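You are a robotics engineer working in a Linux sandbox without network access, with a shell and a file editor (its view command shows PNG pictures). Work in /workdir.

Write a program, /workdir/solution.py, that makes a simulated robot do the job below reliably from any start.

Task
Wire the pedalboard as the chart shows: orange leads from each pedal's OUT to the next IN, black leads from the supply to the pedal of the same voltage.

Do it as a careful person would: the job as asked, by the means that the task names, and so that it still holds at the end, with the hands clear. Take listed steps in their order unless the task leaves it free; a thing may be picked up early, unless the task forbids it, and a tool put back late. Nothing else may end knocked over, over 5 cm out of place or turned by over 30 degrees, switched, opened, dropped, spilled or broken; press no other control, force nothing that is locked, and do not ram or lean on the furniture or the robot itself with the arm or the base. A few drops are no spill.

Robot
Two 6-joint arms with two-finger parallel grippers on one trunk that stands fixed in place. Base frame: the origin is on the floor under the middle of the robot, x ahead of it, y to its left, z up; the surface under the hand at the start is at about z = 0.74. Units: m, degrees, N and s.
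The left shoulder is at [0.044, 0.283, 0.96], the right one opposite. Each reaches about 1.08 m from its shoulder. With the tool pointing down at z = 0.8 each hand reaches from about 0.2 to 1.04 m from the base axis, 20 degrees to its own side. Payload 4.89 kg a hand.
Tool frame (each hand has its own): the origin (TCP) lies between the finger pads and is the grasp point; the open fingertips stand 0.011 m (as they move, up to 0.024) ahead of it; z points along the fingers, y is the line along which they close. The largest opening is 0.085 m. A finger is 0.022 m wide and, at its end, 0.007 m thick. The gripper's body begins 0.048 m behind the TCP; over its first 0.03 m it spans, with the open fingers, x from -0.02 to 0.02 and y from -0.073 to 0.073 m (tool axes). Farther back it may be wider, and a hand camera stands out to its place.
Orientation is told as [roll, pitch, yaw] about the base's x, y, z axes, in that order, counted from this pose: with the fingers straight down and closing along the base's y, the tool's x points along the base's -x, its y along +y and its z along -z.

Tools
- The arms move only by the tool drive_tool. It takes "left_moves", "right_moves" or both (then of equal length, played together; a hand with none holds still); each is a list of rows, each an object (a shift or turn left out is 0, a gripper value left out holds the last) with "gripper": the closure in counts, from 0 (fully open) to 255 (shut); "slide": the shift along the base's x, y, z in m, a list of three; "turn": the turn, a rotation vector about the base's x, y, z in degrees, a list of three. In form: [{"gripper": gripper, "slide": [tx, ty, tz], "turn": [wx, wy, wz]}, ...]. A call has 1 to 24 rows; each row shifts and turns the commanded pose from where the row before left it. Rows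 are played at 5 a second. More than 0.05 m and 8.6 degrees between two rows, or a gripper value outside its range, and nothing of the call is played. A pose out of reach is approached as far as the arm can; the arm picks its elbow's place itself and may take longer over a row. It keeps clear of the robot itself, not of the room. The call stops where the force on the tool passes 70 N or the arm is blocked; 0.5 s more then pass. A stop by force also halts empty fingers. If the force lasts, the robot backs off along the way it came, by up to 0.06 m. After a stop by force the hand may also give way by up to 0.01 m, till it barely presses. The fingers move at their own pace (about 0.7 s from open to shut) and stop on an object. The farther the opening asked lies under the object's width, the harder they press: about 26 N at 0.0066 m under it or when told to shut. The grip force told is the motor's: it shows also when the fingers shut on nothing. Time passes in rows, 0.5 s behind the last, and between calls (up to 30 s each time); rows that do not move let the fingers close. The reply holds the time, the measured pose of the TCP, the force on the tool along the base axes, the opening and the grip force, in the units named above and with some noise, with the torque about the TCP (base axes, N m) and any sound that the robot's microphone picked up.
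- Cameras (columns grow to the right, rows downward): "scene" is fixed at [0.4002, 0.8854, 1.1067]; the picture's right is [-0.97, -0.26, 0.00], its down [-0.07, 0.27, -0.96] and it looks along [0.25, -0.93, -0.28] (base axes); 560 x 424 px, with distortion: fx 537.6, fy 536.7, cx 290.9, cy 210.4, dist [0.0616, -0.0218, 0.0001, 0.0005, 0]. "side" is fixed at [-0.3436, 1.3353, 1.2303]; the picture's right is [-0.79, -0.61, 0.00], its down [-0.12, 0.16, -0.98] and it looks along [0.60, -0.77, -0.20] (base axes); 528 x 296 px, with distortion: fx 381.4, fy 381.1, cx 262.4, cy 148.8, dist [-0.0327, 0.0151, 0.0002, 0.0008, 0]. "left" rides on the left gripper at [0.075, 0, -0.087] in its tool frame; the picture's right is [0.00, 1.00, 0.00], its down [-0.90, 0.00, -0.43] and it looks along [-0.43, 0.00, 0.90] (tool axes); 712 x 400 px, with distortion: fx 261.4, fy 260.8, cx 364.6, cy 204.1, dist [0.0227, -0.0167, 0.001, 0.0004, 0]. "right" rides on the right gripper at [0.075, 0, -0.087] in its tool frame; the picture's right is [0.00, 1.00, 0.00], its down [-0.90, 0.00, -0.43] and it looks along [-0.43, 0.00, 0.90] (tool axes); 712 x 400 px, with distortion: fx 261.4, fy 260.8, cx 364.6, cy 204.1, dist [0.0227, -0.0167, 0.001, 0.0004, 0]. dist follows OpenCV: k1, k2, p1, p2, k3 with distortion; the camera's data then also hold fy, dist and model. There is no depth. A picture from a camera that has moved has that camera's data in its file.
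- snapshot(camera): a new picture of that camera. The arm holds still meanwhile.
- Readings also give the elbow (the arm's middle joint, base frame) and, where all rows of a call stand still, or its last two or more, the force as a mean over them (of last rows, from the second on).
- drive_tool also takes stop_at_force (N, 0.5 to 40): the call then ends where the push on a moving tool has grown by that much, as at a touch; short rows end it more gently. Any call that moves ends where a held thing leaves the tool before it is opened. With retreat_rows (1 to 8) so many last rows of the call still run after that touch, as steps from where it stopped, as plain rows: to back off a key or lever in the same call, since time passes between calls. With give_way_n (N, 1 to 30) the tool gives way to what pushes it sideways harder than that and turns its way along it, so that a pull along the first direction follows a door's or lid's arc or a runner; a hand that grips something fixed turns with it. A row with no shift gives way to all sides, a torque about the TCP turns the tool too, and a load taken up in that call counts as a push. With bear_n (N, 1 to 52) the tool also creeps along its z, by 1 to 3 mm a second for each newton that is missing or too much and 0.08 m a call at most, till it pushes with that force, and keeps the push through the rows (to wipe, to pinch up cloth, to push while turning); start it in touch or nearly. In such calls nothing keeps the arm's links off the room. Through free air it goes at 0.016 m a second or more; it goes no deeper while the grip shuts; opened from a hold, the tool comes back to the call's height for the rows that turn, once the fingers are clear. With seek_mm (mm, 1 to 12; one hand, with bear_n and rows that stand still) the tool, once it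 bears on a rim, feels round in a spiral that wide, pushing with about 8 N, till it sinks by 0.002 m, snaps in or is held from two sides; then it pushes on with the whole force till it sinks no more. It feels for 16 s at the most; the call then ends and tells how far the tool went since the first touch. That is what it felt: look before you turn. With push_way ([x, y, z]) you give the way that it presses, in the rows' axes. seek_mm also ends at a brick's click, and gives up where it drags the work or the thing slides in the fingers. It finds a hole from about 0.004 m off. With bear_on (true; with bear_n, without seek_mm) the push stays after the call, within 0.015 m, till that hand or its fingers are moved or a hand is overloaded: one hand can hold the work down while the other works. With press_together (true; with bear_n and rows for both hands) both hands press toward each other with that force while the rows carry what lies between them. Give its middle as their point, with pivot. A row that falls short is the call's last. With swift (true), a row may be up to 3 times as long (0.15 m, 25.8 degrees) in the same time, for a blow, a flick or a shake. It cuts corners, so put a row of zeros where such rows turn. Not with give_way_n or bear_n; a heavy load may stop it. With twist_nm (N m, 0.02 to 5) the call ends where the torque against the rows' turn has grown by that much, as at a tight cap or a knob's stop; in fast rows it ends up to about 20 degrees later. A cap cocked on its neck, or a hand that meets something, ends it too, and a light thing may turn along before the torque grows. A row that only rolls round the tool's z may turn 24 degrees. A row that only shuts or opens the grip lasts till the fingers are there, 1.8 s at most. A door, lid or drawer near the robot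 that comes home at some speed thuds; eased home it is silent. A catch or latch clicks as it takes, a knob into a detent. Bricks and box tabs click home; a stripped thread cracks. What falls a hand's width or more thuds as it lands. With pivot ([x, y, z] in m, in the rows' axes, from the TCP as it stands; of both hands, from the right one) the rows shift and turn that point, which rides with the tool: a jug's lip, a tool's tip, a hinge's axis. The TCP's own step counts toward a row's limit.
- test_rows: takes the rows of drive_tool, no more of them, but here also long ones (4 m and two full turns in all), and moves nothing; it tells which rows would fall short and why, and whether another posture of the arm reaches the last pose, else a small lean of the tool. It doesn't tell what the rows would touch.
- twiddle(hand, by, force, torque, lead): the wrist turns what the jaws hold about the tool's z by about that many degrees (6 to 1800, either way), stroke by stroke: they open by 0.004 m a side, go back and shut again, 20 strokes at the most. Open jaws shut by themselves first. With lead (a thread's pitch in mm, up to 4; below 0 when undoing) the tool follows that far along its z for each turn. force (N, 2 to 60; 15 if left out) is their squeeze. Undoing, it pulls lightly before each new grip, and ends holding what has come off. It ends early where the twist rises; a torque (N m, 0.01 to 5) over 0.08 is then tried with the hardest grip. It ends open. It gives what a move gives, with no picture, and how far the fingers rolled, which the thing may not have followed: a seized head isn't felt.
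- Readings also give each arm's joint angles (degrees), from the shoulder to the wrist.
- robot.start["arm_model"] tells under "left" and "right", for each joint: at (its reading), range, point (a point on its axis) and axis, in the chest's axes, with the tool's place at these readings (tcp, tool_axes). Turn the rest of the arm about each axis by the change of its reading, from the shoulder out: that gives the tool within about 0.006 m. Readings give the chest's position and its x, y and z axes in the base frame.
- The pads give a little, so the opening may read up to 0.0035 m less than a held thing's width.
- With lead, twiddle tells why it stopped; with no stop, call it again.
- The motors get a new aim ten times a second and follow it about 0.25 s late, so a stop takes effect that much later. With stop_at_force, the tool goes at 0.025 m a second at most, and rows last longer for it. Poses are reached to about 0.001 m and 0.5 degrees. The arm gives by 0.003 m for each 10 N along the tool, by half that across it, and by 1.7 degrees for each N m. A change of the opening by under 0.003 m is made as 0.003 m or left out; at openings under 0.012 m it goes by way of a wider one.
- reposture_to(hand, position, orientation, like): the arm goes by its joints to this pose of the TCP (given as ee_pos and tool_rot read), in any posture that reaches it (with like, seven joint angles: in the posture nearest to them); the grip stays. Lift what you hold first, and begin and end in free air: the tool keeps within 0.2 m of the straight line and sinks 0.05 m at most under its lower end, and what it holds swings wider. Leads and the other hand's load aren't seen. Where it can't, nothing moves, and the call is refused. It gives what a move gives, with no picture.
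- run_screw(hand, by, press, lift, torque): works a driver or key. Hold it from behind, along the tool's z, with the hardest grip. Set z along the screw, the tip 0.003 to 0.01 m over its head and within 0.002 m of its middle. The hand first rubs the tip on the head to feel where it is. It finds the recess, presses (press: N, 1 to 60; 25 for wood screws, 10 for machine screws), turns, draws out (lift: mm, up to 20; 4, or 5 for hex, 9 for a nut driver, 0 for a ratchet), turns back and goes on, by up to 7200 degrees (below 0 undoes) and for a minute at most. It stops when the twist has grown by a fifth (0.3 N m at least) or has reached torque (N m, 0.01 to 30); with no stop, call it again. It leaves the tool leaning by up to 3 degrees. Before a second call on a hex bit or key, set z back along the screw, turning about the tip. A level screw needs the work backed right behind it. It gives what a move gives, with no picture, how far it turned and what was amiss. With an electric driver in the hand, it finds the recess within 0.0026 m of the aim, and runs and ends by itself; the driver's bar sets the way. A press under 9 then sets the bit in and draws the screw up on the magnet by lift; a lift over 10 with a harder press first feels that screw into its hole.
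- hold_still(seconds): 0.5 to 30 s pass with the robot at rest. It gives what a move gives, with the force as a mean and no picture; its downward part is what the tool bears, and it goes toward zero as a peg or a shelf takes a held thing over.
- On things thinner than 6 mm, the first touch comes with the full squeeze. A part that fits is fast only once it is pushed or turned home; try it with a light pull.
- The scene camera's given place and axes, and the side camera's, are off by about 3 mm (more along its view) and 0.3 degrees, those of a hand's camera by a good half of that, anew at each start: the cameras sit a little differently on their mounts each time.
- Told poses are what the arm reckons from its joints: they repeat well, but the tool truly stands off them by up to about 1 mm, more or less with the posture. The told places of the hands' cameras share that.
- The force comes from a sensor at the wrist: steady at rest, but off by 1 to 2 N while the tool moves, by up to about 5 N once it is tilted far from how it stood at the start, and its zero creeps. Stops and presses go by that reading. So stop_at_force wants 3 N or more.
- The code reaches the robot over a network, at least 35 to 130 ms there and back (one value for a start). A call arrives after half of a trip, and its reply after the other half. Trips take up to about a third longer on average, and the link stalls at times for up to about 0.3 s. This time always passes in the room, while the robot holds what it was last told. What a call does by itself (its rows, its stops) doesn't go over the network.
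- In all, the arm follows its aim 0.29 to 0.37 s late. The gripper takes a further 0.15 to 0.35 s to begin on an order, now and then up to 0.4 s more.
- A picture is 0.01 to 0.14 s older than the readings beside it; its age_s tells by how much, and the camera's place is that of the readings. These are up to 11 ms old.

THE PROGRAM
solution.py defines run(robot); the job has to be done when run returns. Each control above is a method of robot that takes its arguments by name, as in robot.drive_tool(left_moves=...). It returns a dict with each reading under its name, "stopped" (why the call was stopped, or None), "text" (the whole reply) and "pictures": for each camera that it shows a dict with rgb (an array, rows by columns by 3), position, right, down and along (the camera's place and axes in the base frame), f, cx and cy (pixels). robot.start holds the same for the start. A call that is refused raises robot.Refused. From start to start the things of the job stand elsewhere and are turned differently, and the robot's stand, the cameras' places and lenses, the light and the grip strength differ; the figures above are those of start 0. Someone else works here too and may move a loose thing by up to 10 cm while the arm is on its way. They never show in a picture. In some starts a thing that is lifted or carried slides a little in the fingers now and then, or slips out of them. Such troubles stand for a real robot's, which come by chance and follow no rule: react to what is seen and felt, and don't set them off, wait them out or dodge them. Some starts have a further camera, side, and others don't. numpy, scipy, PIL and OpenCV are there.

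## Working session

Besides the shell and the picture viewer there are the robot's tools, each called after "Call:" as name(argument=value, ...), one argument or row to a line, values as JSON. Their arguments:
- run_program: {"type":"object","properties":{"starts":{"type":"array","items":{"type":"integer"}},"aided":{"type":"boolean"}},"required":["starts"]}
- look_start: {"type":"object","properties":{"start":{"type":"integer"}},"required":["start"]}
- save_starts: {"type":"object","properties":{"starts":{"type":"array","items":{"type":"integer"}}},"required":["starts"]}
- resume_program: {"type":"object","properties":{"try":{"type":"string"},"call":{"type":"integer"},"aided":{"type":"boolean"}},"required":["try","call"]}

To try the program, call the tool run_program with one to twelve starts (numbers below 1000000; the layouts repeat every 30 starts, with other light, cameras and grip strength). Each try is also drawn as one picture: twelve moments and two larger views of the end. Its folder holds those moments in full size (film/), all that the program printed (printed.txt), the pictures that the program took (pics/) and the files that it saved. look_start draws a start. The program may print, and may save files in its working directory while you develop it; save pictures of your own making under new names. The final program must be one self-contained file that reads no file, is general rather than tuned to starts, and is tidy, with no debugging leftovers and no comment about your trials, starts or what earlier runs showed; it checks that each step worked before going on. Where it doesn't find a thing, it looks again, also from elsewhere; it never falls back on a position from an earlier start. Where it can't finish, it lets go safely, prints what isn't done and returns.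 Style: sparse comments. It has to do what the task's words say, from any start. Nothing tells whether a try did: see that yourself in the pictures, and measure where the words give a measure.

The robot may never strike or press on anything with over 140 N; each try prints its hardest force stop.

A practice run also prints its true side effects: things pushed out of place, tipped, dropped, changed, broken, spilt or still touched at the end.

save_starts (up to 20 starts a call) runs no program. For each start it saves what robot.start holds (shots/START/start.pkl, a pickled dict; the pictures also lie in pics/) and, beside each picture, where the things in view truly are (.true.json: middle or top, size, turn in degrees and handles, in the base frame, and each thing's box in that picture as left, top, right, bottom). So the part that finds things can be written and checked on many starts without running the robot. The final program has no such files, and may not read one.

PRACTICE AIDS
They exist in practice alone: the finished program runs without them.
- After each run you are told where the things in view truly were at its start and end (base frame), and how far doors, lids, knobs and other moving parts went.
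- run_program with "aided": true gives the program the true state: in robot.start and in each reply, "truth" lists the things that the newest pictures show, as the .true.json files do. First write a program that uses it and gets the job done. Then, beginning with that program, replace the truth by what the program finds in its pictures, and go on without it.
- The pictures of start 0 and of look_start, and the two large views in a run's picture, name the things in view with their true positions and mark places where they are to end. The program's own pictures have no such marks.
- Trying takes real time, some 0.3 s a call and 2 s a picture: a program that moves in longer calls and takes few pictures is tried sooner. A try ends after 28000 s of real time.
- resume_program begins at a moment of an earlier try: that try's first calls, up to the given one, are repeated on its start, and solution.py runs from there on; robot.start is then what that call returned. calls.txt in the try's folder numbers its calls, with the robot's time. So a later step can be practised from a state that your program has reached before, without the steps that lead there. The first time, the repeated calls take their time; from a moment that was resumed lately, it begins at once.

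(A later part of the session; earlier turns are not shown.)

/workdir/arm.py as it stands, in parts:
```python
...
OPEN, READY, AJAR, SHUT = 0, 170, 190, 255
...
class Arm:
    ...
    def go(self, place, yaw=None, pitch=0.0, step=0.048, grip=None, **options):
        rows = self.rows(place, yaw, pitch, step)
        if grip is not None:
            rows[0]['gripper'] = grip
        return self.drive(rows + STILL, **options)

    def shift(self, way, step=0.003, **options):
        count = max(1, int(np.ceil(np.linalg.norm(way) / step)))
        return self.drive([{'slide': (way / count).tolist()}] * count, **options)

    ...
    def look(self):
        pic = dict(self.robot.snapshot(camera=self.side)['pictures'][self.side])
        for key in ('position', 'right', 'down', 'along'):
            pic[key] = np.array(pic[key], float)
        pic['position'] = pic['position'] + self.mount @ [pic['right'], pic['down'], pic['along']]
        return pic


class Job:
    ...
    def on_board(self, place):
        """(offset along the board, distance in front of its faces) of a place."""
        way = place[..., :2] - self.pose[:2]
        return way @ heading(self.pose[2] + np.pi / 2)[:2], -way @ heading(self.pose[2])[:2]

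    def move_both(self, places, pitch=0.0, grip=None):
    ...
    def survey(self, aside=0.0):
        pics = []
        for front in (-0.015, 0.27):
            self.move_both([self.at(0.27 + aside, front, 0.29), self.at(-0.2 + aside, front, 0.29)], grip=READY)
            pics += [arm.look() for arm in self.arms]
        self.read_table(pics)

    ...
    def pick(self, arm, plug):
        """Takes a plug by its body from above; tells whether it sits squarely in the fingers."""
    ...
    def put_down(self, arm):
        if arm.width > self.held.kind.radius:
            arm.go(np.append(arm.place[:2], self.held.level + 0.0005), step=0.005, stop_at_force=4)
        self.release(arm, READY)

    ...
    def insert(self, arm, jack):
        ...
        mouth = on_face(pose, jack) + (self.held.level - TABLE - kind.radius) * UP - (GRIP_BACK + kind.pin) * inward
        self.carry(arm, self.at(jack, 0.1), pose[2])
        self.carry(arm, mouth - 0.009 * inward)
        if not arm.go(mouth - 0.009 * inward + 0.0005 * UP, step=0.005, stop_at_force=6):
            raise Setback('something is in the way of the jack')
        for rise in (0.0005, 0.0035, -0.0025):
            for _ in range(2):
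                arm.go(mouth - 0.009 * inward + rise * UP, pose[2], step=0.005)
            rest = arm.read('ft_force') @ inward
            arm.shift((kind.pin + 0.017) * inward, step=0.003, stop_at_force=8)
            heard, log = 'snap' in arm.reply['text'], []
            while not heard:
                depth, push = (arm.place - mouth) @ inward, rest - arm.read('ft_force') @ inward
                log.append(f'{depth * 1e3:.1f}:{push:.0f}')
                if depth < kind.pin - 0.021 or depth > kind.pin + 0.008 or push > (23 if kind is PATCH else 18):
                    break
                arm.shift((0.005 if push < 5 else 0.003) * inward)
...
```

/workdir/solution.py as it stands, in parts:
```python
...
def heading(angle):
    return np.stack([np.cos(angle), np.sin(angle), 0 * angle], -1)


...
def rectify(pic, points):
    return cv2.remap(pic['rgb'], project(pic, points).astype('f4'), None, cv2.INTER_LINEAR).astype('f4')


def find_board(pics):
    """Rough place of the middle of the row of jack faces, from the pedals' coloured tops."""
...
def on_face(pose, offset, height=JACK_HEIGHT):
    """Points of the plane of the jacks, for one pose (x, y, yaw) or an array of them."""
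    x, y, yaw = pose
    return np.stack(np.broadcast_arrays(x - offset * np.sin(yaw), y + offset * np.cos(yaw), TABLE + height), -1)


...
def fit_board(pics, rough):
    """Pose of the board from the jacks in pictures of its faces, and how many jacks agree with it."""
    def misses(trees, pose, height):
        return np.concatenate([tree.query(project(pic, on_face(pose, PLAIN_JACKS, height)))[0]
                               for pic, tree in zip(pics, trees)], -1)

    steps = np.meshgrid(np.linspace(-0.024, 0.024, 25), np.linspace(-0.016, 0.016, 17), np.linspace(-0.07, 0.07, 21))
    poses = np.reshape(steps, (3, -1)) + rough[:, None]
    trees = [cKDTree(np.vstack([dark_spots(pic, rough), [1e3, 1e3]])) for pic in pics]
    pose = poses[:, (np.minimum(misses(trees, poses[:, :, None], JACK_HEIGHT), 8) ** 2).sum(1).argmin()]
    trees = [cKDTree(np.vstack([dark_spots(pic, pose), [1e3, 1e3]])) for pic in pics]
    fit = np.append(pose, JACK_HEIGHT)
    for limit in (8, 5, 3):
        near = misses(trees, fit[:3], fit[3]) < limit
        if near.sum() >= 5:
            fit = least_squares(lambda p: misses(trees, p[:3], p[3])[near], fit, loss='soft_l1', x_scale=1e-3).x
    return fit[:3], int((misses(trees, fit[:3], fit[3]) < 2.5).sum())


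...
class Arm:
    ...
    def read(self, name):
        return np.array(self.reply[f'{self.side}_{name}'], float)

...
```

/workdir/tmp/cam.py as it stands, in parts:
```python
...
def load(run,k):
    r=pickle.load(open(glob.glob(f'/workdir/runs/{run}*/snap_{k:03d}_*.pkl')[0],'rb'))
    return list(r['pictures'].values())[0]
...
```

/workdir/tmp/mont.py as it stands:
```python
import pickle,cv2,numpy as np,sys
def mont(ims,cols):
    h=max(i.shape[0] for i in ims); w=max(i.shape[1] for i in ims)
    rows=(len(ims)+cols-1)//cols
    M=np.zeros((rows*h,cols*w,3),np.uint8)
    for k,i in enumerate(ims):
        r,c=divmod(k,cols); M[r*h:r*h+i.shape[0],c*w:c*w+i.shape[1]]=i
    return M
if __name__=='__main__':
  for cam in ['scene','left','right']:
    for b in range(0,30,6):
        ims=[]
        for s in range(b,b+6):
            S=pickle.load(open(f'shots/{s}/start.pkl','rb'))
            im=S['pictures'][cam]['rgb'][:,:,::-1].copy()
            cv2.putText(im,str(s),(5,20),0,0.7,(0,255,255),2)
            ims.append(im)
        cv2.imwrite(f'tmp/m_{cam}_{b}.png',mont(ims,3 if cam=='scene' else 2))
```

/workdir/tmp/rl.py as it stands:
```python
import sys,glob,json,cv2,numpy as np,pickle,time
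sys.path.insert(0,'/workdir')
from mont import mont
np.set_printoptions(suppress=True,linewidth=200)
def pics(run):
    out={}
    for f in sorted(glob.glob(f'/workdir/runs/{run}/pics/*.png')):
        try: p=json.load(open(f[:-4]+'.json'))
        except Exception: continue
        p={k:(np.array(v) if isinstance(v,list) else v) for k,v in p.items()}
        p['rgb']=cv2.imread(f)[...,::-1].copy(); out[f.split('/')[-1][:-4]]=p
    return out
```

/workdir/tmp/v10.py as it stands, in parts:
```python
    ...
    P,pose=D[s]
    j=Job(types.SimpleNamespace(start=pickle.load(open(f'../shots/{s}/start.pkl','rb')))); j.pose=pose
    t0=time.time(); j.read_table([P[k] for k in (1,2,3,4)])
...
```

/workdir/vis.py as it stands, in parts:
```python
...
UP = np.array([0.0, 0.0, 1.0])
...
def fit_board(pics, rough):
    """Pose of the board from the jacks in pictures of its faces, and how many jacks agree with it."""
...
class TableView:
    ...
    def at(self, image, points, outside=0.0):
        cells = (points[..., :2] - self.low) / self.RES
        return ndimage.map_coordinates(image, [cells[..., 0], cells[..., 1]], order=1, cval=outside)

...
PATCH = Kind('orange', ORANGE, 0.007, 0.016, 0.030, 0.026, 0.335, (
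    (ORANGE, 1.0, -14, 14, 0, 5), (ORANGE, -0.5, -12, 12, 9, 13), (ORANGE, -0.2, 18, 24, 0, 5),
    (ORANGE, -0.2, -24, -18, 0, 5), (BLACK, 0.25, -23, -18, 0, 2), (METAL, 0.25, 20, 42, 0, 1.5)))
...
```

Call:
run_program(
  starts=[0,3,29,7],
)

```text
start 0: the program ran to its end; ended at 577 s after 329 calls; force stops 0; side effects: none; picture: runs/011_start0/film.png
truly, at the start (base frame, m): patch lead middle [0.714, 0.265, 0.743]; patch plug middle [0.716, 0.38, 0.747], turned 1.0 degrees; patch plug middle [0.758, 0.378, 0.747], turned 4.0 degrees; patch lead middle [0.679, -0.027, 0.748]; patch plug middle [0.665, 0.09, 0.747], turned -170.0 degrees; patch plug middle [0.712, 0.08, 0.748], turned 173.0 degrees; patch lead middle [0.666, -0.303, 0.743]; patch plug middle [0.654, -0.185, 0.747], turned 3.0 degrees; patch plug middle [0.696, -0.188, 0.747], turned 142.0 degrees; power lead middle [0.48, 0.108, 0.743]; power plug middle [0.524, 0.207, 0.746], turned -9.0 degrees; power plug middle [0.559, 0.183, 0.746], turned -30.0 degrees; power lead middle [0.62, -0.055, 0.743]; power plug middle [0.55, 0.029, 0.746], turned 40.0 degrees; power plug middle [0.587, 0.048, 0.746], turned -162.0 degrees; power lead middle [0.444, -0.201, 0.743]
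truly, at the end (base frame, m): patch lead middle [0.714, 0.265, 0.743]; patch plug middle [0.716, 0.38, 0.747], turned 1.0 degrees; patch plug middle [0.758, 0.378, 0.747], turned 4.0 degrees; patch lead middle [0.539, 0.01, 0.751]; patch plug middle [0.632, 0.072, 0.747], turned 136.0 degrees; patch plug middle [0.629, 0.092, 0.747], turned 127.0 degrees; patch lead middle [0.61, -0.135, 0.76]; patch plug middle [0.726, -0.106, 0.776], turned 86.0 degrees; patch plug middle [0.723, -0.175, 0.776], turned 87.0 degrees; power lead middle [0.415, 0.093, 0.743]; power plug middle [0.412, 0.205, 0.746], turned 24.0 degrees; power plug middle [0.379, 0.184, 0.746], turned 26.0 degrees; power lead middle [0.486, -0.085, 0.745]; power plug middle [0.494, 0.02, 0.746], turned -6.0 degrees; power plug middle [0.466, 0.012, 0.749], turned -116.0 degrees; power lead middle [0.439, -0.198, 0.743]
left [ 0.0004 -0.0003  0.0016] [ 0.7367  0.0312 -0.0452] 18
right [ 0.0007  0.0001 -0.0004] [ 0.7352  0.0316 -0.0379] 17
clear [-0.164  0.21 ] -> [-0.16  0.33]
  pick right beside 0.028 z 0.0001 width 0.012 flip 0
orange [([-0.233, 0.032], 88, 2), ([-0.23, 0.074], 88, 0)]
tow
  pick right beside 0.032 z 0.0007 width 0.014 flip 0
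orange [([-0.128, 0.171], 43, 0), ([-0.286, 0.122], -9, 0)]
first -0.137
  pick right beside 0.031 z -0.0003 width 0.0136 flip 0
  insert -0.137 rise 0.0005 heard False depth 3.8 3.8:-0
  insert -0.137 rise 0.0035 heard True depth 33.9 12.8:-2 13.3:11 17.1:8 17.5:14 19.9:18 23.0:18 27.8:11 31.3:10
second [-0.276  0.116] -59 0
  pick right beside 0.034 z -0.0002 width 0.014 flip 0
  insert -0.206 rise 0.0005 heard False depth 4.5 4.5:0
  insert -0.206 rise 0.0035 heard False depth 3.6 3.6:1
  insert -0.206 rise -0.0025 heard False depth 1.7 1.7:1
Setback: the plug would not go in
second [-0.226  0.097] -54 0
  pick right beside 0.033 z -0.0001 width 0.014 flip 0
  insert -0.206 rise 0.0005 heard True depth 31.6 20.9:-2 21.5:11 25.9:9 28.4:9
clear [0.164 0.221] -> [0.16 0.33]
  pick left beside 0.029 z 0.0002 width 0.012 flip 0
clear [0.14  0.186] -> [0.13 0.36]
  pick left beside 0.029 z 0.0003 width 0.012 flip 0
clear [-0.011  0.188] -> [-0.06  0.33]
  pick left beside 0.030 z -0.0002 width 0.012 flip 0
orange [([0.047, 0.072], 100, 0), ([0.038, 0.029], 64, 2)]
tow
  pick left beside 0.031 z -0.0005 width 0.014 flip 0
clear [0.014 0.19 ] -> [-0.09  0.35]
  pick left beside 0.015 z 0.0010 width 0.0116 flip 0
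orange [([-0.013, 0.217], 50, 0), ([0.03, 0.262], 63, 0)]
stage
  pick left beside 0.030 z 0.0006 width 0.014 flip 0
orange [([0.027, 0.116], 49, 1), ([0.05, 0.12], 35, 1)]
stage
  pick left beside 0.013 z 0.0098 width 0.0 flip 0
Setback: the fingers missed the plug
orange [([0.027, 0.115], 47, 1), ([0.049, 0.12], 35, 1)]
stage
  pick left beside 0.013 z 0.0099 width 0.0 flip 0
Setback: the fingers missed the plug
orange [([0.049, 0.12], 34, 1), ([0.026, 0.114], 46, 1)]
first -0.075
  pick left beside 0.013 z 0.0098 width 0.0 flip 0
Setback: the fingers missed the plug
orange [([0.027, 0.114], 46, 1), ([0.049, 0.12], 34, 1)]
first -0.075
  pick left beside 0.012 z 0.0099 width 0.0 flip 0
Setback: the fingers missed the plug
filled 2

start 3: the program ran to its end; ended at 1054 s after 568 calls; force stops 0; side effects: none; picture: runs/011_start3/film.png
truly, at the start (base frame, m): patch lead middle [0.586, 0.09, 0.743]; patch plug middle [0.591, 0.208, 0.747], turned -2.0 degrees; patch plug middle [0.632, 0.199, 0.747], turned 124.0 degrees; patch lead middle [0.604, -0.057, 0.743]; patch plug middle [0.592, 0.061, 0.747], turned -1.0 degrees; patch plug middle [0.634, 0.058, 0.747], turned 147.0 degrees; patch lead middle [0.6, -0.305, 0.743]; patch plug middle [0.593, -0.186, 0.747], turned 1.0 degrees; patch plug middle [0.635, -0.191, 0.747], turned 138.0 degrees; power lead middle [0.551, 0.216, 0.742]; power plug middle [0.508, 0.313, 0.746], turned 127.0 degrees; power plug middle [0.548, 0.327, 0.746], turned 21.0 degrees; power lead middle [0.467, -0.096, 0.743]; power plug middle [0.5, 0.007, 0.746], turned -9.0 degrees; power plug middle [0.537, -0.013, 0.746], turned -16.0 degrees; power lead middle [0.474, -0.303, 0.743]
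truly, at the end (base frame, m): patch lead middle [0.554, 0.144, 0.76]; patch plug middle [0.669, 0.17, 0.776], turned -88.0 degrees; patch plug middle [0.67, 0.126, 0.776], turned 90.0 degrees; patch lead middle [0.565, -0.017, 0.759]; patch plug middle [0.672, 0.064, 0.776], turned -85.0 degrees; patch plug middle [0.676, -0.086, 0.776], turned 86.0 degrees; patch lead middle [0.564, -0.185, 0.76]; patch plug middle [0.678, -0.148, 0.776], turned -86.0 degrees; patch plug middle [0.68, -0.217, 0.776], turned 88.0 degrees; power lead middle [0.599, 0.101, 0.768]; power plug middle [0.666, 0.02, 0.776], turned -88.0 degrees; power plug middle [0.661, 0.201, 0.776], turned -88.0 degrees; power lead middle [0.565, 0.021, 0.76]; power plug middle [0.664, 0.095, 0.776], turned -88.0 degrees; power plug middle [0.668, -0.042, 0.776], turned -82.0 degrees; power lead middle [0.574, -0.07, 0.763]
 0.087], 87, 1)]
tow
  pick right beside 0.014 z 0.0005 width 0.014 flip 0
orange [([-0.073, 0.103], 9, 0), ([0.071, 0.163], 43, 0)]
first 0.075
  pick left beside 0.025 z 0.0001 width 0.0136 flip 0
  insert 0.075 rise 0.0005 heard True depth 30.6 20.5:-1 20.6:12 21.7:16 27.0:9
second [-0.068  0.095] -40 0
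  pick right beside 0.033 z -0.0003 width 0.014 flip 0
  insert -0.075 rise 0.0005 heard True depth 30.7 20.7:-1 21.2:13 25.1:10 27.9:10
orange [([0.211, 0.085], 80, 1), ([0.2, 0.044], 78, 2)]
tow
  pick left beside 0.012 z 0.0005 width 0.014 flip 0
orange [([0.238, 0.093], 79, 1), ([0.227, 0.17], 95, 0)]
first 0.137
  pick left beside 0.011 z 0.0004 width 0.014 flip 0
orange [([0.097, 0.125], 0, 0), ([0.239, 0.178], 53, 0)]
first 0.181
  pick left beside 0.020 z 0.0001 width 0.0136 flip 0
  insert 0.181 rise 0.0005 heard True depth 30.0 19.9:-2 20.1:11 24.1:9 26.6:9
second [0.077 0.095] -46 1
  pick left beside 0.013 z -0.0008 width 0.014 flip 0
second [0.083 0.125] -64 0
  pick left beside 0.033 z 0.0006 width 0.014 flip 0
  insert 0.137 rise 0.0005 heard True depth 30.6 20.7:-1 21.2:12 24.7:9 27.6:9
black [([-0.182, 0.332], 97, 1), ([-0.203, 0.362], 120, 0)]
stage
  pick right beside 0.028 z 0.0004 width 0.012 flip 0
black [([-0.028, 0.264], 107, 0), ([-0.156, 0.363], 150, 0)]
first -0.106
  pick right beside 0.026 z 0.0001 width 0.012 flip 0
  insert -0.106 rise 0.0005 heard True depth 9.9 4.7:0 5.7:11
second [-0.058  0.249] 143 0
  pick right beside 0.030 z 0.0001 width 0.012 flip 0
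  insert 0.000 rise 0.0005 heard True depth 9.0 3.2:-1 5.3:9
black [([-0.003, 0.364], 120, 0), ([0.021, 0.332], 95, 0)]
stage
  pick left beside 0.028 z 0.0000 width 0.0116 flip 0
black [([0.005, 0.362], 147, 0), ([0.053, 0.261], 82, 0)]
first -0.031
  pick right beside 0.031 z 0.0005 width 0.012 flip 0
  insert -0.031 rise 0.0005 heard True depth 8.7 3.5:-1 5.1:10
second [0.016 0.262] 113 0
  pick left beside 0.030 z 0.0008 width 0.012 flip 0
  insert 0.106 rise 0.0005 heard True depth 10.2 1.4:1 3.4:6 5.7:10
black [([0.329, 0.163], 107, 0), ([0.334, 0.119], 112, 0)]
stage
  pick left beside 0.030 z -0.0002 width 0.012 flip 0
black [([0.296, 0.164], 84, 0), ([0.115, 0.263], 128, 0)]
first 0.031
  pick left beside 0.029 z -0.0007 width 0.0116 flip 0
  insert 0.031 rise 0.0005 heard True depth 9.8 0.3:-0 3.4:7 5.3:9
second [0.11  0.262] 116 0
  pick left beside 0.029 z 0.0001 width 0.012 flip 0
  insert 0.212 rise 0.0005 heard True depth 10.9 1.7:1 4.5:8 6.6:11
filled 12

start 29: the program ran to its end; ended at 769 s after 450 calls; force stops 0; side effects: none; picture: runs/011_start29/film.png
truly, at the start (base frame, m): patch lead middle [0.665, 0.211, 0.743]; patch plug middle [0.601, 0.311, 0.747], turned 44.0 degrees; patch plug middle [0.64, 0.327, 0.747], turned 174.0 degrees; patch lead middle [0.579, -0.11, 0.743]; patch plug middle [0.554, 0.006, 0.747], turned 10.0 degrees; patch plug middle [0.596, 0.007, 0.747], turned 144.0 degrees; patch lead middle [0.571, -0.349, 0.743]; patch plug middle [0.539, -0.234, 0.747], turned 13.0 degrees; patch plug middle [0.581, -0.23, 0.747], turned 147.0 degrees; power lead middle [0.475, 0.168, 0.743]; power plug middle [0.429, 0.266, 0.746], turned 40.0 degrees; power plug middle [0.469, 0.276, 0.746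], turned 20.0 degrees; power lead middle [0.468, -0.215, 0.743]; power plug middle [0.43, -0.113, 0.746], turned 19.0 degrees; power plug middle [0.471, -0.106, 0.746], turned 147.0 degrees; power lead middle [0.452, -0.333, 0.743]
truly, at the end (base frame, m): patch lead middle [0.521, 0.227, 0.745]; patch plug middle [0.555, 0.222, 0.749], turned -122.0 degrees; patch plug middle [0.634, 0.333, 0.747], turned -39.0 degrees; patch lead middle [0.473, -0.108, 0.764]; patch plug middle [0.586, -0.158, 0.776], turned 104.0 degrees; patch plug middle [0.55, -0.012, 0.776], turned 101.0 degrees; patch lead middle [0.497, -0.279, 0.761]; patch plug middle [0.601, -0.218, 0.776], turned -75.0 degrees; patch plug middle [0.618, -0.285, 0.776], turned -73.0 degrees; power lead middle [0.475, 0.167, 0.743]; power plug middle [0.429, 0.266, 0.746], turned 19.0 degrees; power plug middle [0.47, 0.276, 0.746], turned -170.0 degrees; power lead middle [0.345, -0.162, 0.743]; power plug middle [0.278, -0.097, 0.746], turned 20.0 degrees; power plug middle [0.295, -0.054, 0.746], turned 47.0 degrees; power lead middle [0.371, -0.268, 0.743]
5 flip 0
  insert -0.206 rise 0.0005 heard True depth 32.8 20.6:-2 21.5:11 23.1:17 28.0:10 31.1:9
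second [-0.088  0.108] 54 0
  pick right beside 0.027 z -0.0001 width 0.0135 flip 0
  insert -0.137 rise 0.0005 heard True depth 29.9 19.8:-2 19.9:12 24.5:9 27.6:9
clear [-0.041  0.198] -> [-0.04  0.33]
  pick right beside 0.030 z 0.0001 width 0.0119 flip 0
clear [-0.029  0.157] -> [0.02 0.33]
  pick right beside 0.029 z 0.0000 width 0.0119 flip 0
orange [([0.066, 0.073], 94, 0), ([0.067, 0.031], 92, 2)]
tow
  pick left beside 0.032 z 0.0008 width 0.0139 flip 0
orange [([0.041, 0.122], 41, 1), ([0.079, 0.178], 82, 0)]
first -0.075
  pick right beside 0.032 z -0.0007 width 0.0139 flip 0
orange [([-0.049, 0.112], -37, 0), ([0.095, 0.149], 70, 0)]
first 0.075
  pick left beside 0.032 z 0.0007 width 0.0135 flip 0
  insert 0.075 rise 0.0005 heard True depth 31.9 21.6:-0 21.9:10 25.7:9 29.3:9
second [-0.022  0.117] -86 0
  pick right beside 0.033 z 0.0005 width 0.0139 flip 0
  insert -0.075 rise 0.0005 heard False depth 4.5 4.5:0
  insert -0.075 rise 0.0035 heard False depth 16.7 11.8:-1 13.7:7 15.0:11 15.6:19 16.7:26
  insert -0.075 rise -0.0025 heard False depth 4.9 4.9:1
Setback: the plug would not go in
second [-0.068  0.117] -64 0
  pick right beside 0.034 z -0.0006 width 0.0135 flip 0
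  insert -0.075 rise 0.0005 heard False depth 6.0 6.0:0
  insert -0.075 rise 0.0035 heard False depth 15.3 13.5:0 13.9:14 14.1:22 15.3:26
  insert -0.075 rise -0.0025 heard False depth 5.1 5.1:1
Setback: the plug would not go in
second [-0.056  0.098] -52 0
  pick right beside 0.033 z -0.0001 width 0.0139 flip 0
  insert -0.075 rise 0.0005 heard False depth 4.7 4.7:1
  insert -0.075 rise 0.0035 heard False depth 14.8 12.2:-1 12.5:12 13.0:22 14.8:25
  insert -0.075 rise -0.0025 heard False depth 5.2 5.2:0
Setback: the plug would not go in
second [-0.068  0.116] -59 0
  pick right beside 0.034 z -0.0002 width 0.0135 flip 0
  insert -0.075 rise 0.0005 heard True depth 32.8 22.3:-1 22.4:12 23.5:17 29.6:9
orange [([0.39, -0.021], 113, 0), ([0.375, 0.018], 114, 0)]
tow
  pick left beside 0.032 z -0.0005 width 0.0139 flip 0
Setback: no loose orange lead was found
Setback: no loose orange lead was found
Setback: no loose orange lead was found
Setback: no loose orange lead was found
Setback: no loose orange lead was found
Setback: no loose orange lead was found
Setback: no loose orange lead was found
Setback: no loose orange lead was found
Setback: no loose orange lead was found
filled 4

start 7: the program ran to its end; ended at 494 s after 279 calls; force stops 0; side effects: none; picture: runs/011_start7/film.png
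truly, at the start (base frame, m): patch lead middle [0.679, 0.249, 0.743]; patch plug middle [0.648, 0.364, 0.747], turned 6.0 degrees; patch plug middle [0.69, 0.368, 0.747], turned 170.0 degrees; patch lead middle [0.553, -0.001, 0.744]; patch plug middle [0.545, 0.118, 0.747], turned 179.0 degrees; patch plug middle [0.586, 0.114, 0.747], turned 173.0 degrees; patch lead middle [0.55, -0.265, 0.743]; patch plug middle [0.548, -0.147, 0.747], turned -1.0 degrees; patch plug middle [0.589, -0.153, 0.747], turned 137.0 degrees; power lead middle [0.489, 0.171, 0.743]; power plug middle [0.421, 0.256, 0.746], turned 48.0 degrees; power plug middle [0.458, 0.275, 0.746], turned 84.0 degrees; power lead middle [0.507, 0.042, 0.743]; power plug middle [0.423, 0.111, 0.746], turned 42.0 degrees; power plug middle [0.456, 0.138, 0.746], turned -155.0 degrees; power lead middle [0.445, -0.196, 0.743]
truly, at the end (base frame, m): patch lead middle [0.679, 0.249, 0.743]; patch plug middle [0.648, 0.364, 0.747], turned 6.0 degrees; patch plug middle [0.69, 0.368, 0.747], turned 170.0 degrees; patch lead middle [0.496, -0.077, 0.76]; patch plug middle [0.59, -0.106, 0.75], turned 96.0 degrees; patch plug middle [0.623, -0.081, 0.776], turned -85.0 degrees; patch lead middle [0.509, -0.181, 0.76]; patch plug middle [0.624, -0.143, 0.776], turned -89.0 degrees; patch plug middle [0.625, -0.212, 0.776], turned -86.0 degrees; power lead middle [0.487, 0.172, 0.743]; power plug middle [0.419, 0.26, 0.746], turned 83.0 degrees; power plug middle [0.459, 0.274, 0.746], turned -174.0 degrees; power lead middle [0.355, 0.055, 0.743]; power plug middle [0.291, 0.115, 0.746], turned 17.0 degrees; power plug middle [0.298, 0.163, 0.746], turned -159.0 degrees; power lead middle [0.357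, -0.132, 0.743]
left [ 0.0006 -0.0015  0.0022] [ 0.6258 -0.0057  0.0138] 19
right [-0.0016  0.0004 -0.0002] [ 0.6271 -0.0064  0.0102] 16
clear [-0.09   0.229] -> [-0.09  0.33]
  pick right beside 0.029 z 0.0001 width 0.0119 flip 0
clear [-0.079  0.19 ] -> [-0.02  0.33]
  pick right beside 0.029 z 0.0001 width 0.0119 flip 0
orange [([-0.156, 0.042], 83, 2), ([-0.15, 0.083], 83, 0)]
tow
  pick right beside 0.032 z 0.0002 width 0.0139 flip 0
orange [([-0.11, 0.111], 44, 0), ([-0.158, 0.084], 38, 0)]
first -0.206
  pick right beside 0.031 z -0.0006 width 0.0139 flip 0
  insert -0.206 rise 0.0005 heard True depth 31.9 21.9:-2 21.6:11 25.8:9 28.4:9
second [-0.103  0.107] 48 0
  pick right beside 0.029 z -0.0002 width 0.0139 flip 0
  insert -0.137 rise 0.0005 heard True depth 30.8 20.6:-2 20.9:12 24.7:10 27.9:10
clear [0.118 0.203] -> [0.12 0.33]
  pick left beside 0.030 z 0.0002 width 0.0119 flip 0
clear [0.15  0.172] -> [0.18 0.33]
  pick left beside 0.012 z -0.0006 width 0.0119 flip 0
orange [([0.113, 0.087], 79, 1), ([0.108, 0.043], 84, 2)]
tow
  pick right beside 0.012 z -0.0004 width 0.0139 flip 0
orange [([0.013, 0.088], 49, 0), ([0.03, 0.159], 109, 0)]
first -0.075
  pick right beside 0.032 z -0.0004 width 0.0139 flip 0
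  insert -0.075 rise 0.0005 heard True depth 29.6 20.0:-2 20.0:11 24.2:9 27.1:9
Setback: the free plug cannot be taken
Setback: the free plug cannot be taken
Setback: the free plug cannot be taken
Setback: the free plug cannot be taken
Setback: the free plug cannot be taken
Setback: the free plug cannot be taken
Setback: the free plug cannot be taken
Setback: the free plug cannot be taken
Setback: the free plug cannot be taken
Setback: the free plug cannot be taken
filled 3
```

View /workdir/runs/011_start29/film.png

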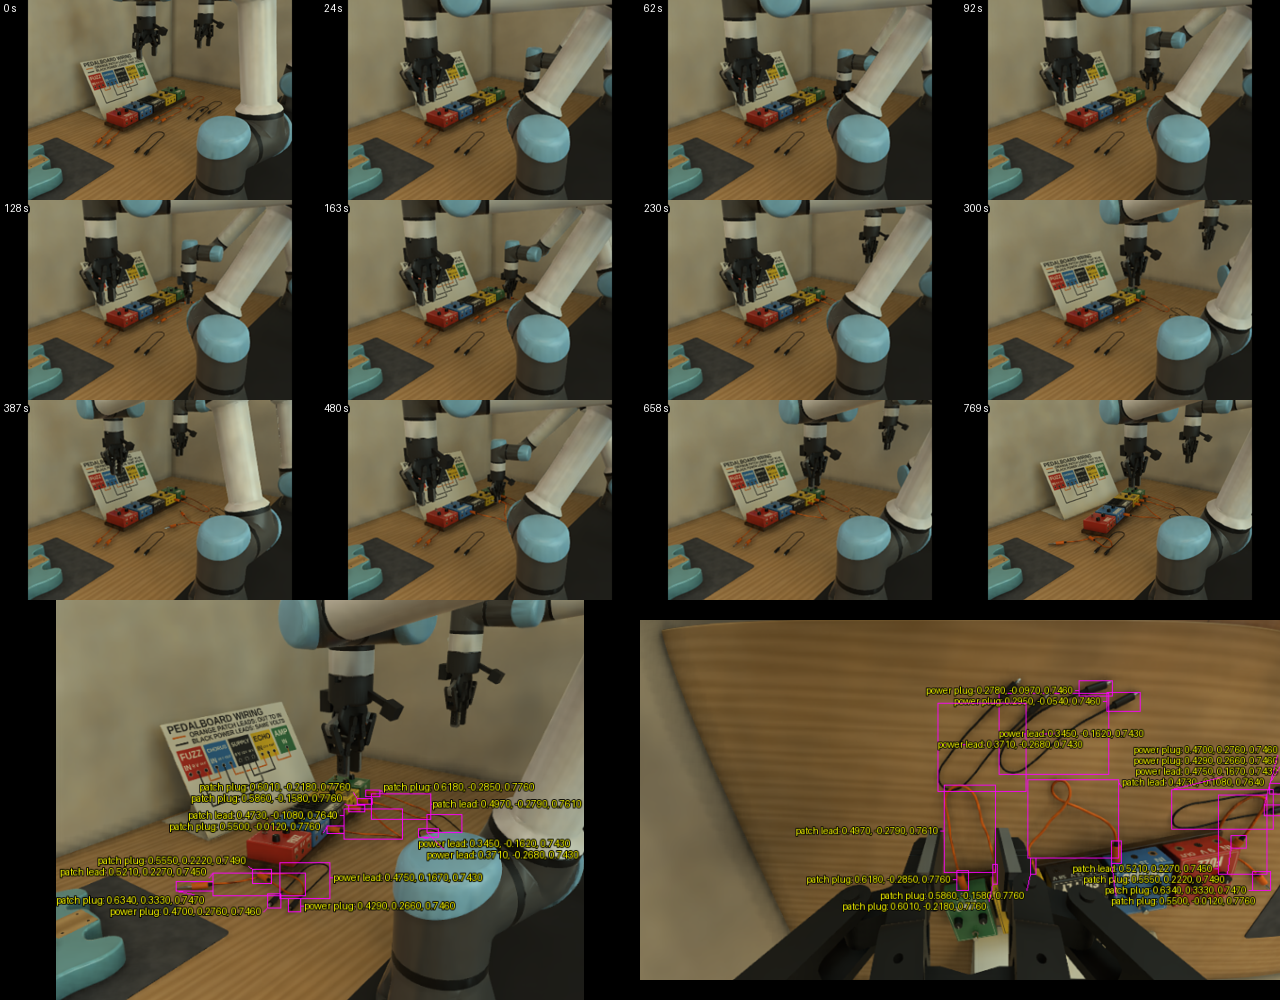

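```bash
cd /workdir; ls runs/011_start29/pics | grep png | tail -60 | tr '\n' ' '; tail -75 runs/011_start29/calls.txt | head -30; ls runs/011_start29/film
```

```text
309_left.png 310_right.png 312_left.png 313_right.png 316_right.png 348_left.png 349_right.png 351_left.png 352_right.png 355_right.png 387_left.png 388_right.png 390_left.png 391_right.png 394_right.png 416_left.png 417_right.png 419_left.png 420_right.png 424_left.png 439_left.png 440_right.png 442_left.png 443_right.png 445_left.png 446_right.png 448_left.png 449_right.png 451_left.png 452_right.png 454_left.png 455_right.png 457_left.png 458_right.png 460_left.png 461_right.png 463_left.png 464_right.png 466_left.png 467_right.png 470_left.png 471_right.png 473_left.png 474_right.png 476_left.png 477_right.png 479_left.png 480_right.png 482_left.png 483_right.png 485_left.png 486_right.png 488_left.png 489_right.png 491_left.png 492_right.png 494_left.png 495_right.png 497_left.png 498_right.png 376 657.5 s drive_tool
377 661.4 s drive_tool
378 661.5 s snapshot
379 662.8 s drive_tool
380 663.9 s drive_tool
381 665.6 s drive_tool
382 667.1 s drive_tool
383 670.0 s drive_tool
384 673.6 s drive_tool
385 679.6 s drive_tool
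386 684.7 s drive_tool
387 696.7 s drive_tool
388 699.1 s drive_tool
389 700.8 s drive_tool
390 702.3 s drive_tool
391 705.0 s drive_tool
392 705.1 s snapshot
393 705.2 s snapshot
394 707.3 s drive_tool
395 707.4 s snapshot
396 707.4 s snapshot
397 711.5 s drive_tool
398 711.6 s snapshot
399 711.7 s snapshot
400 713.9 s drive_tool
401 714.0 s snapshot
402 714.1 s snapshot
403 718.3 s drive_tool
404 718.3 s snapshot
405 718.4 s snapshot
00_0s.png
01_24s.png
02_62s.png
03_92s.png
04_128s.png
05_163s.png
06_230s.png
07_300s.png
08_387s.png
09_480s.png
10_658s.png
11_769s.png
```

```bash
cd /workdir/tmp; cat > v11.py <<'E'
from rl import *
from solution import *
for run in sorted(glob.glob('../runs/00[56]*')):
    r=run.split('/')[-1]; P=pics(r)
    ks=list(P); print(r,len(ks),ks[-3:])
    print(open(run+'/printed.txt').read()[-700:] if r in('005_start29',) else '')
ims=[]
for s in (1,4,6,7,8,9,10,11,13,16,21,22,23,24,28,29):
    S=pickle.load(open(f'../shots/{s}/start.pkl','rb'))
    P=[{k:(np.array(v) if isinstance(v,list) else v) for k,v in S['pictures'][h].items()} for h in ('left','right')]
    sc,r=find_board(P)
    f,o=np.meshgrid(np.arange(-0.14,0.13,0.001),np.arange(0.46,-0.2 if s in(8,22,6) else 0.0,-0.001),indexing='ij')
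    pts=on_face(r,o,0.003)-f[...,None]*heading(r[2])
    im=rectify(P[0],pts)[...,::-1].astype('u1').copy()
    im=cv2.resize(im,(400,int(400*im.shape[0]/im.shape[1])))
    cv2.putText(im,str(s),(5,20),0,0.7,(0,255,255),2); ims.append(im)
cv2.imwrite('a.png',mont(ims,4))
E
python3 v11.py
```

```text
005_start29 13 ['018_scene', '020_scene', '022_scene']
 [0.5888, 0.305, 0.7795] [0.0, 0.1, 112.3] F [0.8, -2.6, -0.5] w 0.0139 30.3 stopped in row 2 (left hand): the force on the tool changed 
pull 14.3 [0.5849, 0.3065, 0.7803] [-0.3, 0.4, 112.4] F [2.1, -4.6, -1.6] w 0.0139 30.4 stopped in row 1 (left hand): the force on the tool changed 
pull 17.5 [0.5392, 0.3202, 0.7799] [-0.4, 0.8, 112.4] F [5.7, -5.8, -0.9] w 0.0139 31.0 stopped in row 2 (left hand): the force on the tool changed 
pull 20.4 [0.4906, 0.3353, 0.7804] [-0.2, 0.6, 112.4] F [9.6, -8.6, -1.3] w 0.0139 30.9 
pull 23.2 [0.4407, 0.3503, 0.7798] [-0.2, 0.5, 112.4] F [9.8, -7.0, -1.0] w 0.0139 31.1 
pull 26.1 [0.3881, 0.367, 0.7798] [0.2, 0.0, 112.1] F [0.2, 0.1, -0.5] w 0.0139 31.0 

005_start4 13 ['018_scene', '020_scene', '022_scene']

005_start7 13 ['018_scene', '020_scene', '022_scene']

006_start17 18 ['030_scene', '033_scene', '037_scene']

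006_start21 18 ['030_scene', '033_scene', '037_scene']

006_start24 18 ['030_scene', '033_scene', '037_scene']

006_start4 18 ['030_scene', '033_scene', '037_scene']

006_start5 18 ['030_scene', '033_scene', '037_scene']

006_start9 18 ['030_scene', '033_scene', '037_scene']
```

View /workdir/tmp/a.png

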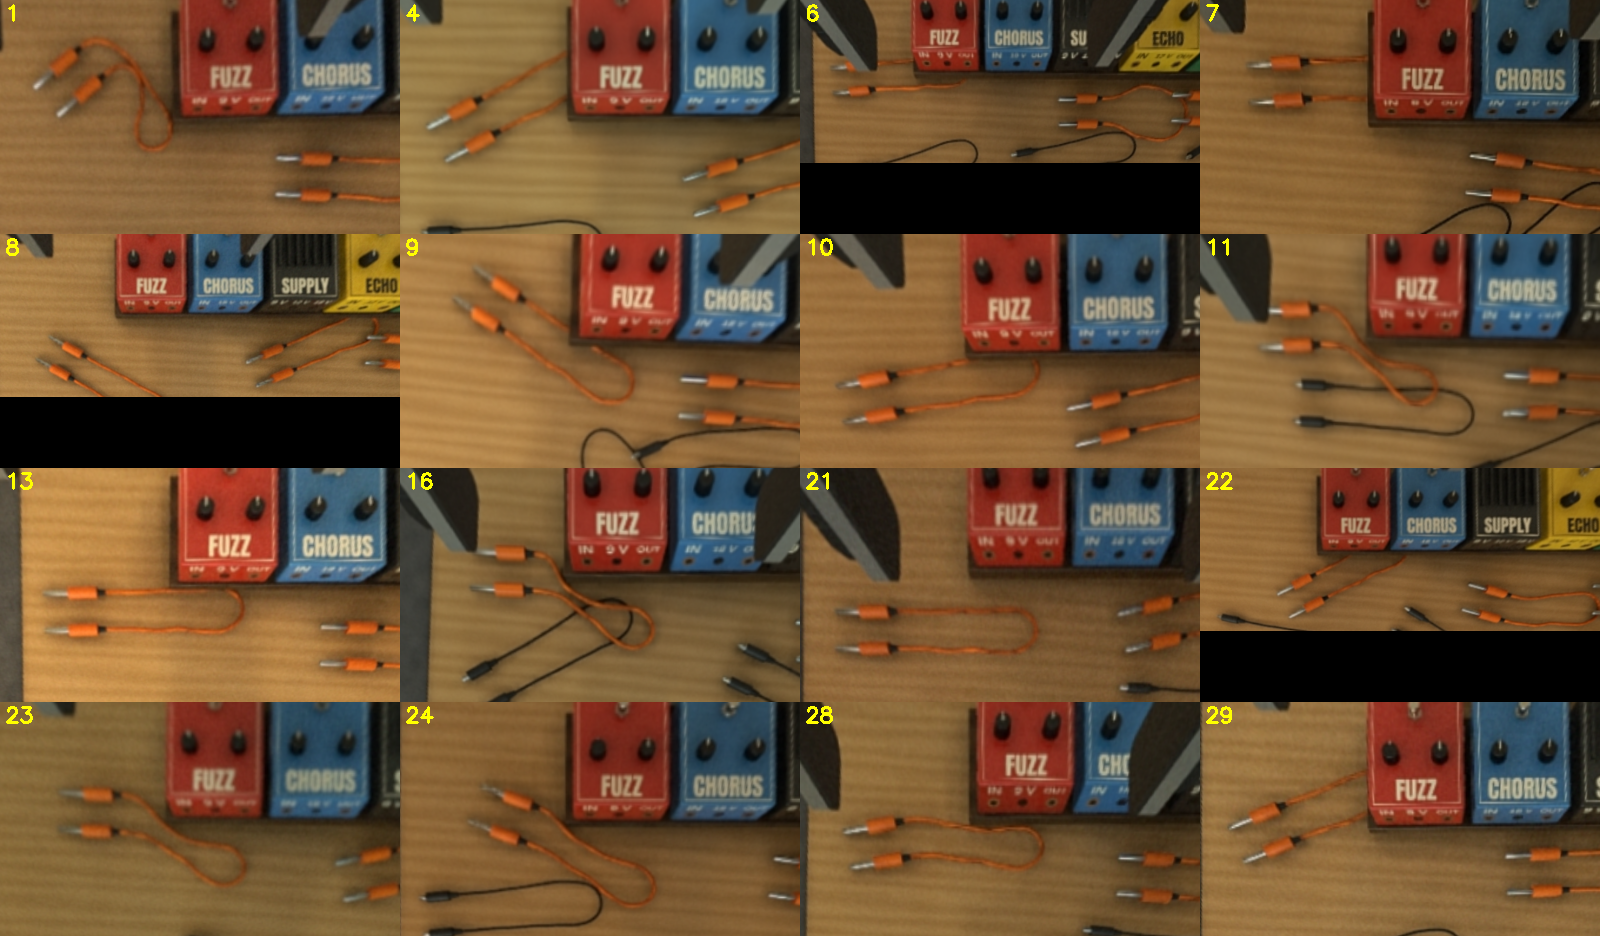

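```bash
cd /workdir/tmp; cat > v12.py <<'E'
from rl import *
ims=[]
for r in ('005_start29','005_start4','005_start7'):
    P=pics(r); ks=[k for k in P if 'scene' in k]; print(ks)
    for k in (ks[0],ks[-3],ks[-1]): ims.append(P[k]['rgb'][130:400,0:460,::-1])
cv2.imwrite('a.png',mont(ims,3))
E
python3 v12.py; grep pull ../runs/005_start4/printed.txt | cut -c1-110;  grep pull ../runs/005_start7/printed.txt | cut -c1-110
```

```text
['000_scene', '012_scene', '014_scene', '016_scene', '018_scene', '020_scene', '022_scene']
['000_scene', '012_scene', '014_scene', '016_scene', '018_scene', '020_scene', '022_scene']
['000_scene', '012_scene', '014_scene', '016_scene', '018_scene', '020_scene', '022_scene']
pull 12.7 [0.6726, 0.3416, 0.7797] [-0.3, 0.6, 116.4] F [3.6, -4.8, -2.0] w 0.0141 36.7 stopped in row 1 (left
pull 14.4 [0.6604, 0.3461, 0.7799] [-0.5, 0.5, 116.6] F [3.3, -4.0, -1.8] w 0.0141 36.8 stopped in row 1 (left
pull 15.8 [0.6559, 0.347, 0.7803] [-0.2, 0.6, 116.7] F [3.2, -3.8, -2.2] w 0.0141 36.9 stopped in row 1 (left 
pull 17.1 [0.6511, 0.3483, 0.7804] [-0.3, 0.8, 116.8] F [3.2, -4.9, -1.4] w 0.0141 36.7 stopped in row 1 (left
pull 18.5 [0.6487, 0.3493, 0.7808] [-0.5, 0.5, 117.0] F [2.9, -4.8, -2.0] w 0.0141 37.5 stopped in row 1 (left
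pull 19.8 [0.6459, 0.3502, 0.7806] [-0.2, 0.7, 116.6] F [3.3, -4.2, -1.4] w 0.0141 36.6 stopped in row 1 (left
pull 12.7 [0.6404, 0.3535, 0.7787] [-0.2, 0.6, 95.5] F [2.1, -4.1, -2.5] w 0.0135 24.7 stopped in row 1 (left 
pull 14.2 [0.6362, 0.3545, 0.779] [-0.2, 0.6, 95.6] F [2.1, -5.4, -2.2] w 0.0135 24.7 stopped in row 1 (left h
pull 15.7 [0.6322, 0.3559, 0.7784] [-0.2, 0.7, 95.8] F [2.9, -6.2, -1.7] w 0.0135 25.2 stopped in row 1 (left 
pull 17.4 [0.623, 0.3587, 0.7781] [-0.1, 0.7, 95.6] F [3.0, -5.5, -2.4] w 0.0135 25.2 stopped in row 1 (left h
pull 18.9 [0.6183, 0.3601, 0.7788] [-0.1, 0.6, 95.6] F [2.7, -5.3, -1.6] w 0.0135 24.5 stopped in row 1 (left 
pull 20.4 [0.6144, 0.3611, 0.7789] [-0.2, 0.7, 95.8] F [2.6, -4.6, -1.8] w 0.0135 24.8 stopped in row 1 (left 
```

View /workdir/tmp/a.png

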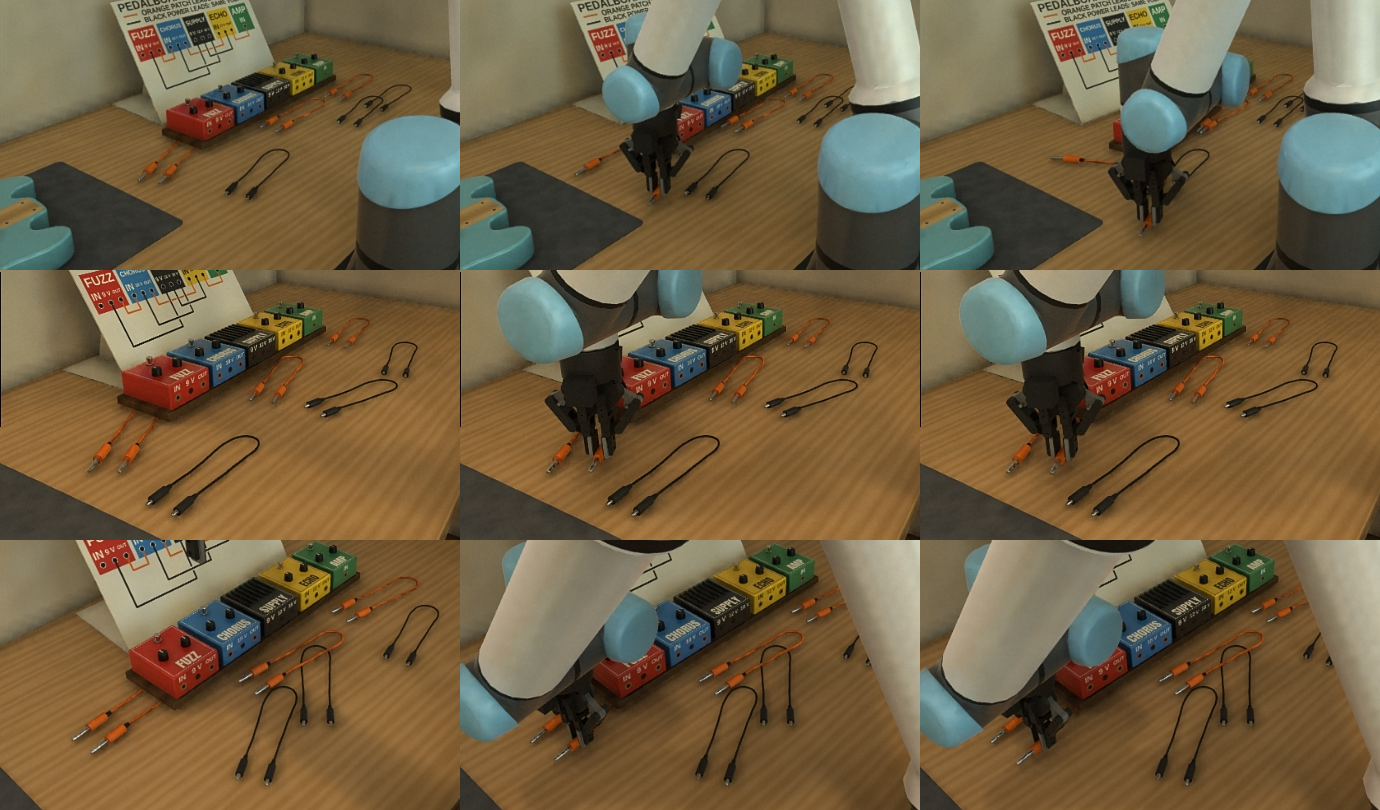

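```bash
cd /workdir; cat > exp2.py <<'E'

def faces(j, tag):
    pics = []
    for offsets in ((0.17, -0.17),):
        j.move_both([j.at(o, 0.08, 0.115) for o in offsets], np.radians(-35), grip=OPEN)
        pics = [a.look() for a in j.arms]
    print(tag, [fit_board([p], j.pose)[0].round(4) for p in pics])

def run(robot):
    np.set_printoptions(suppress=True)
    j = Job(robot)
    j.pose = find_board([robot.start['pictures'][a.side] for a in j.arms])[1]
    faces(j, 'before')
    j.survey()
    lead = sorted(j.leads[PATCH], key=lambda l: j.on_board(l.ends[0].place)[0])[-1]
    p = max(lead.ends, key=lambda e: j.on_board(e.place)[1])
    arm = j.arms[0]
    j.pick(arm, p)
    el = np.radians(ELEV)
    way = np.cos(el) * heading(j.pose[2] + np.pi / 2) + np.sin(el) * UP
    if ELEV < 40: arm.shift(0.02 * UP, step=0.01)
    out = []
    for k in range(LEN):
        ok = arm.shift(0.02 * way, step=0.005, stop_at_force=25)
        out.append(str(arm.read('ft_force').round().astype(int).tolist()).replace(' ', '') + ('' if ok else 'S'))
        if k % 4 == 3: robot.snapshot(camera='scene')
        if not ok or arm.width < 0.005: break
    print(' '.join(out), arm.width)
    arm.go(j.at(0.36, 0.12, 0.09), step=0.02, stop_at_force=8)
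    j.put_down(arm)
    faces(j, 'after')
    j.survey()
E
(cat vis.py arm.py; echo "ELEV=20; LEN=10"; cat exp2.py) > solution.py
```

```text
(no output)
```

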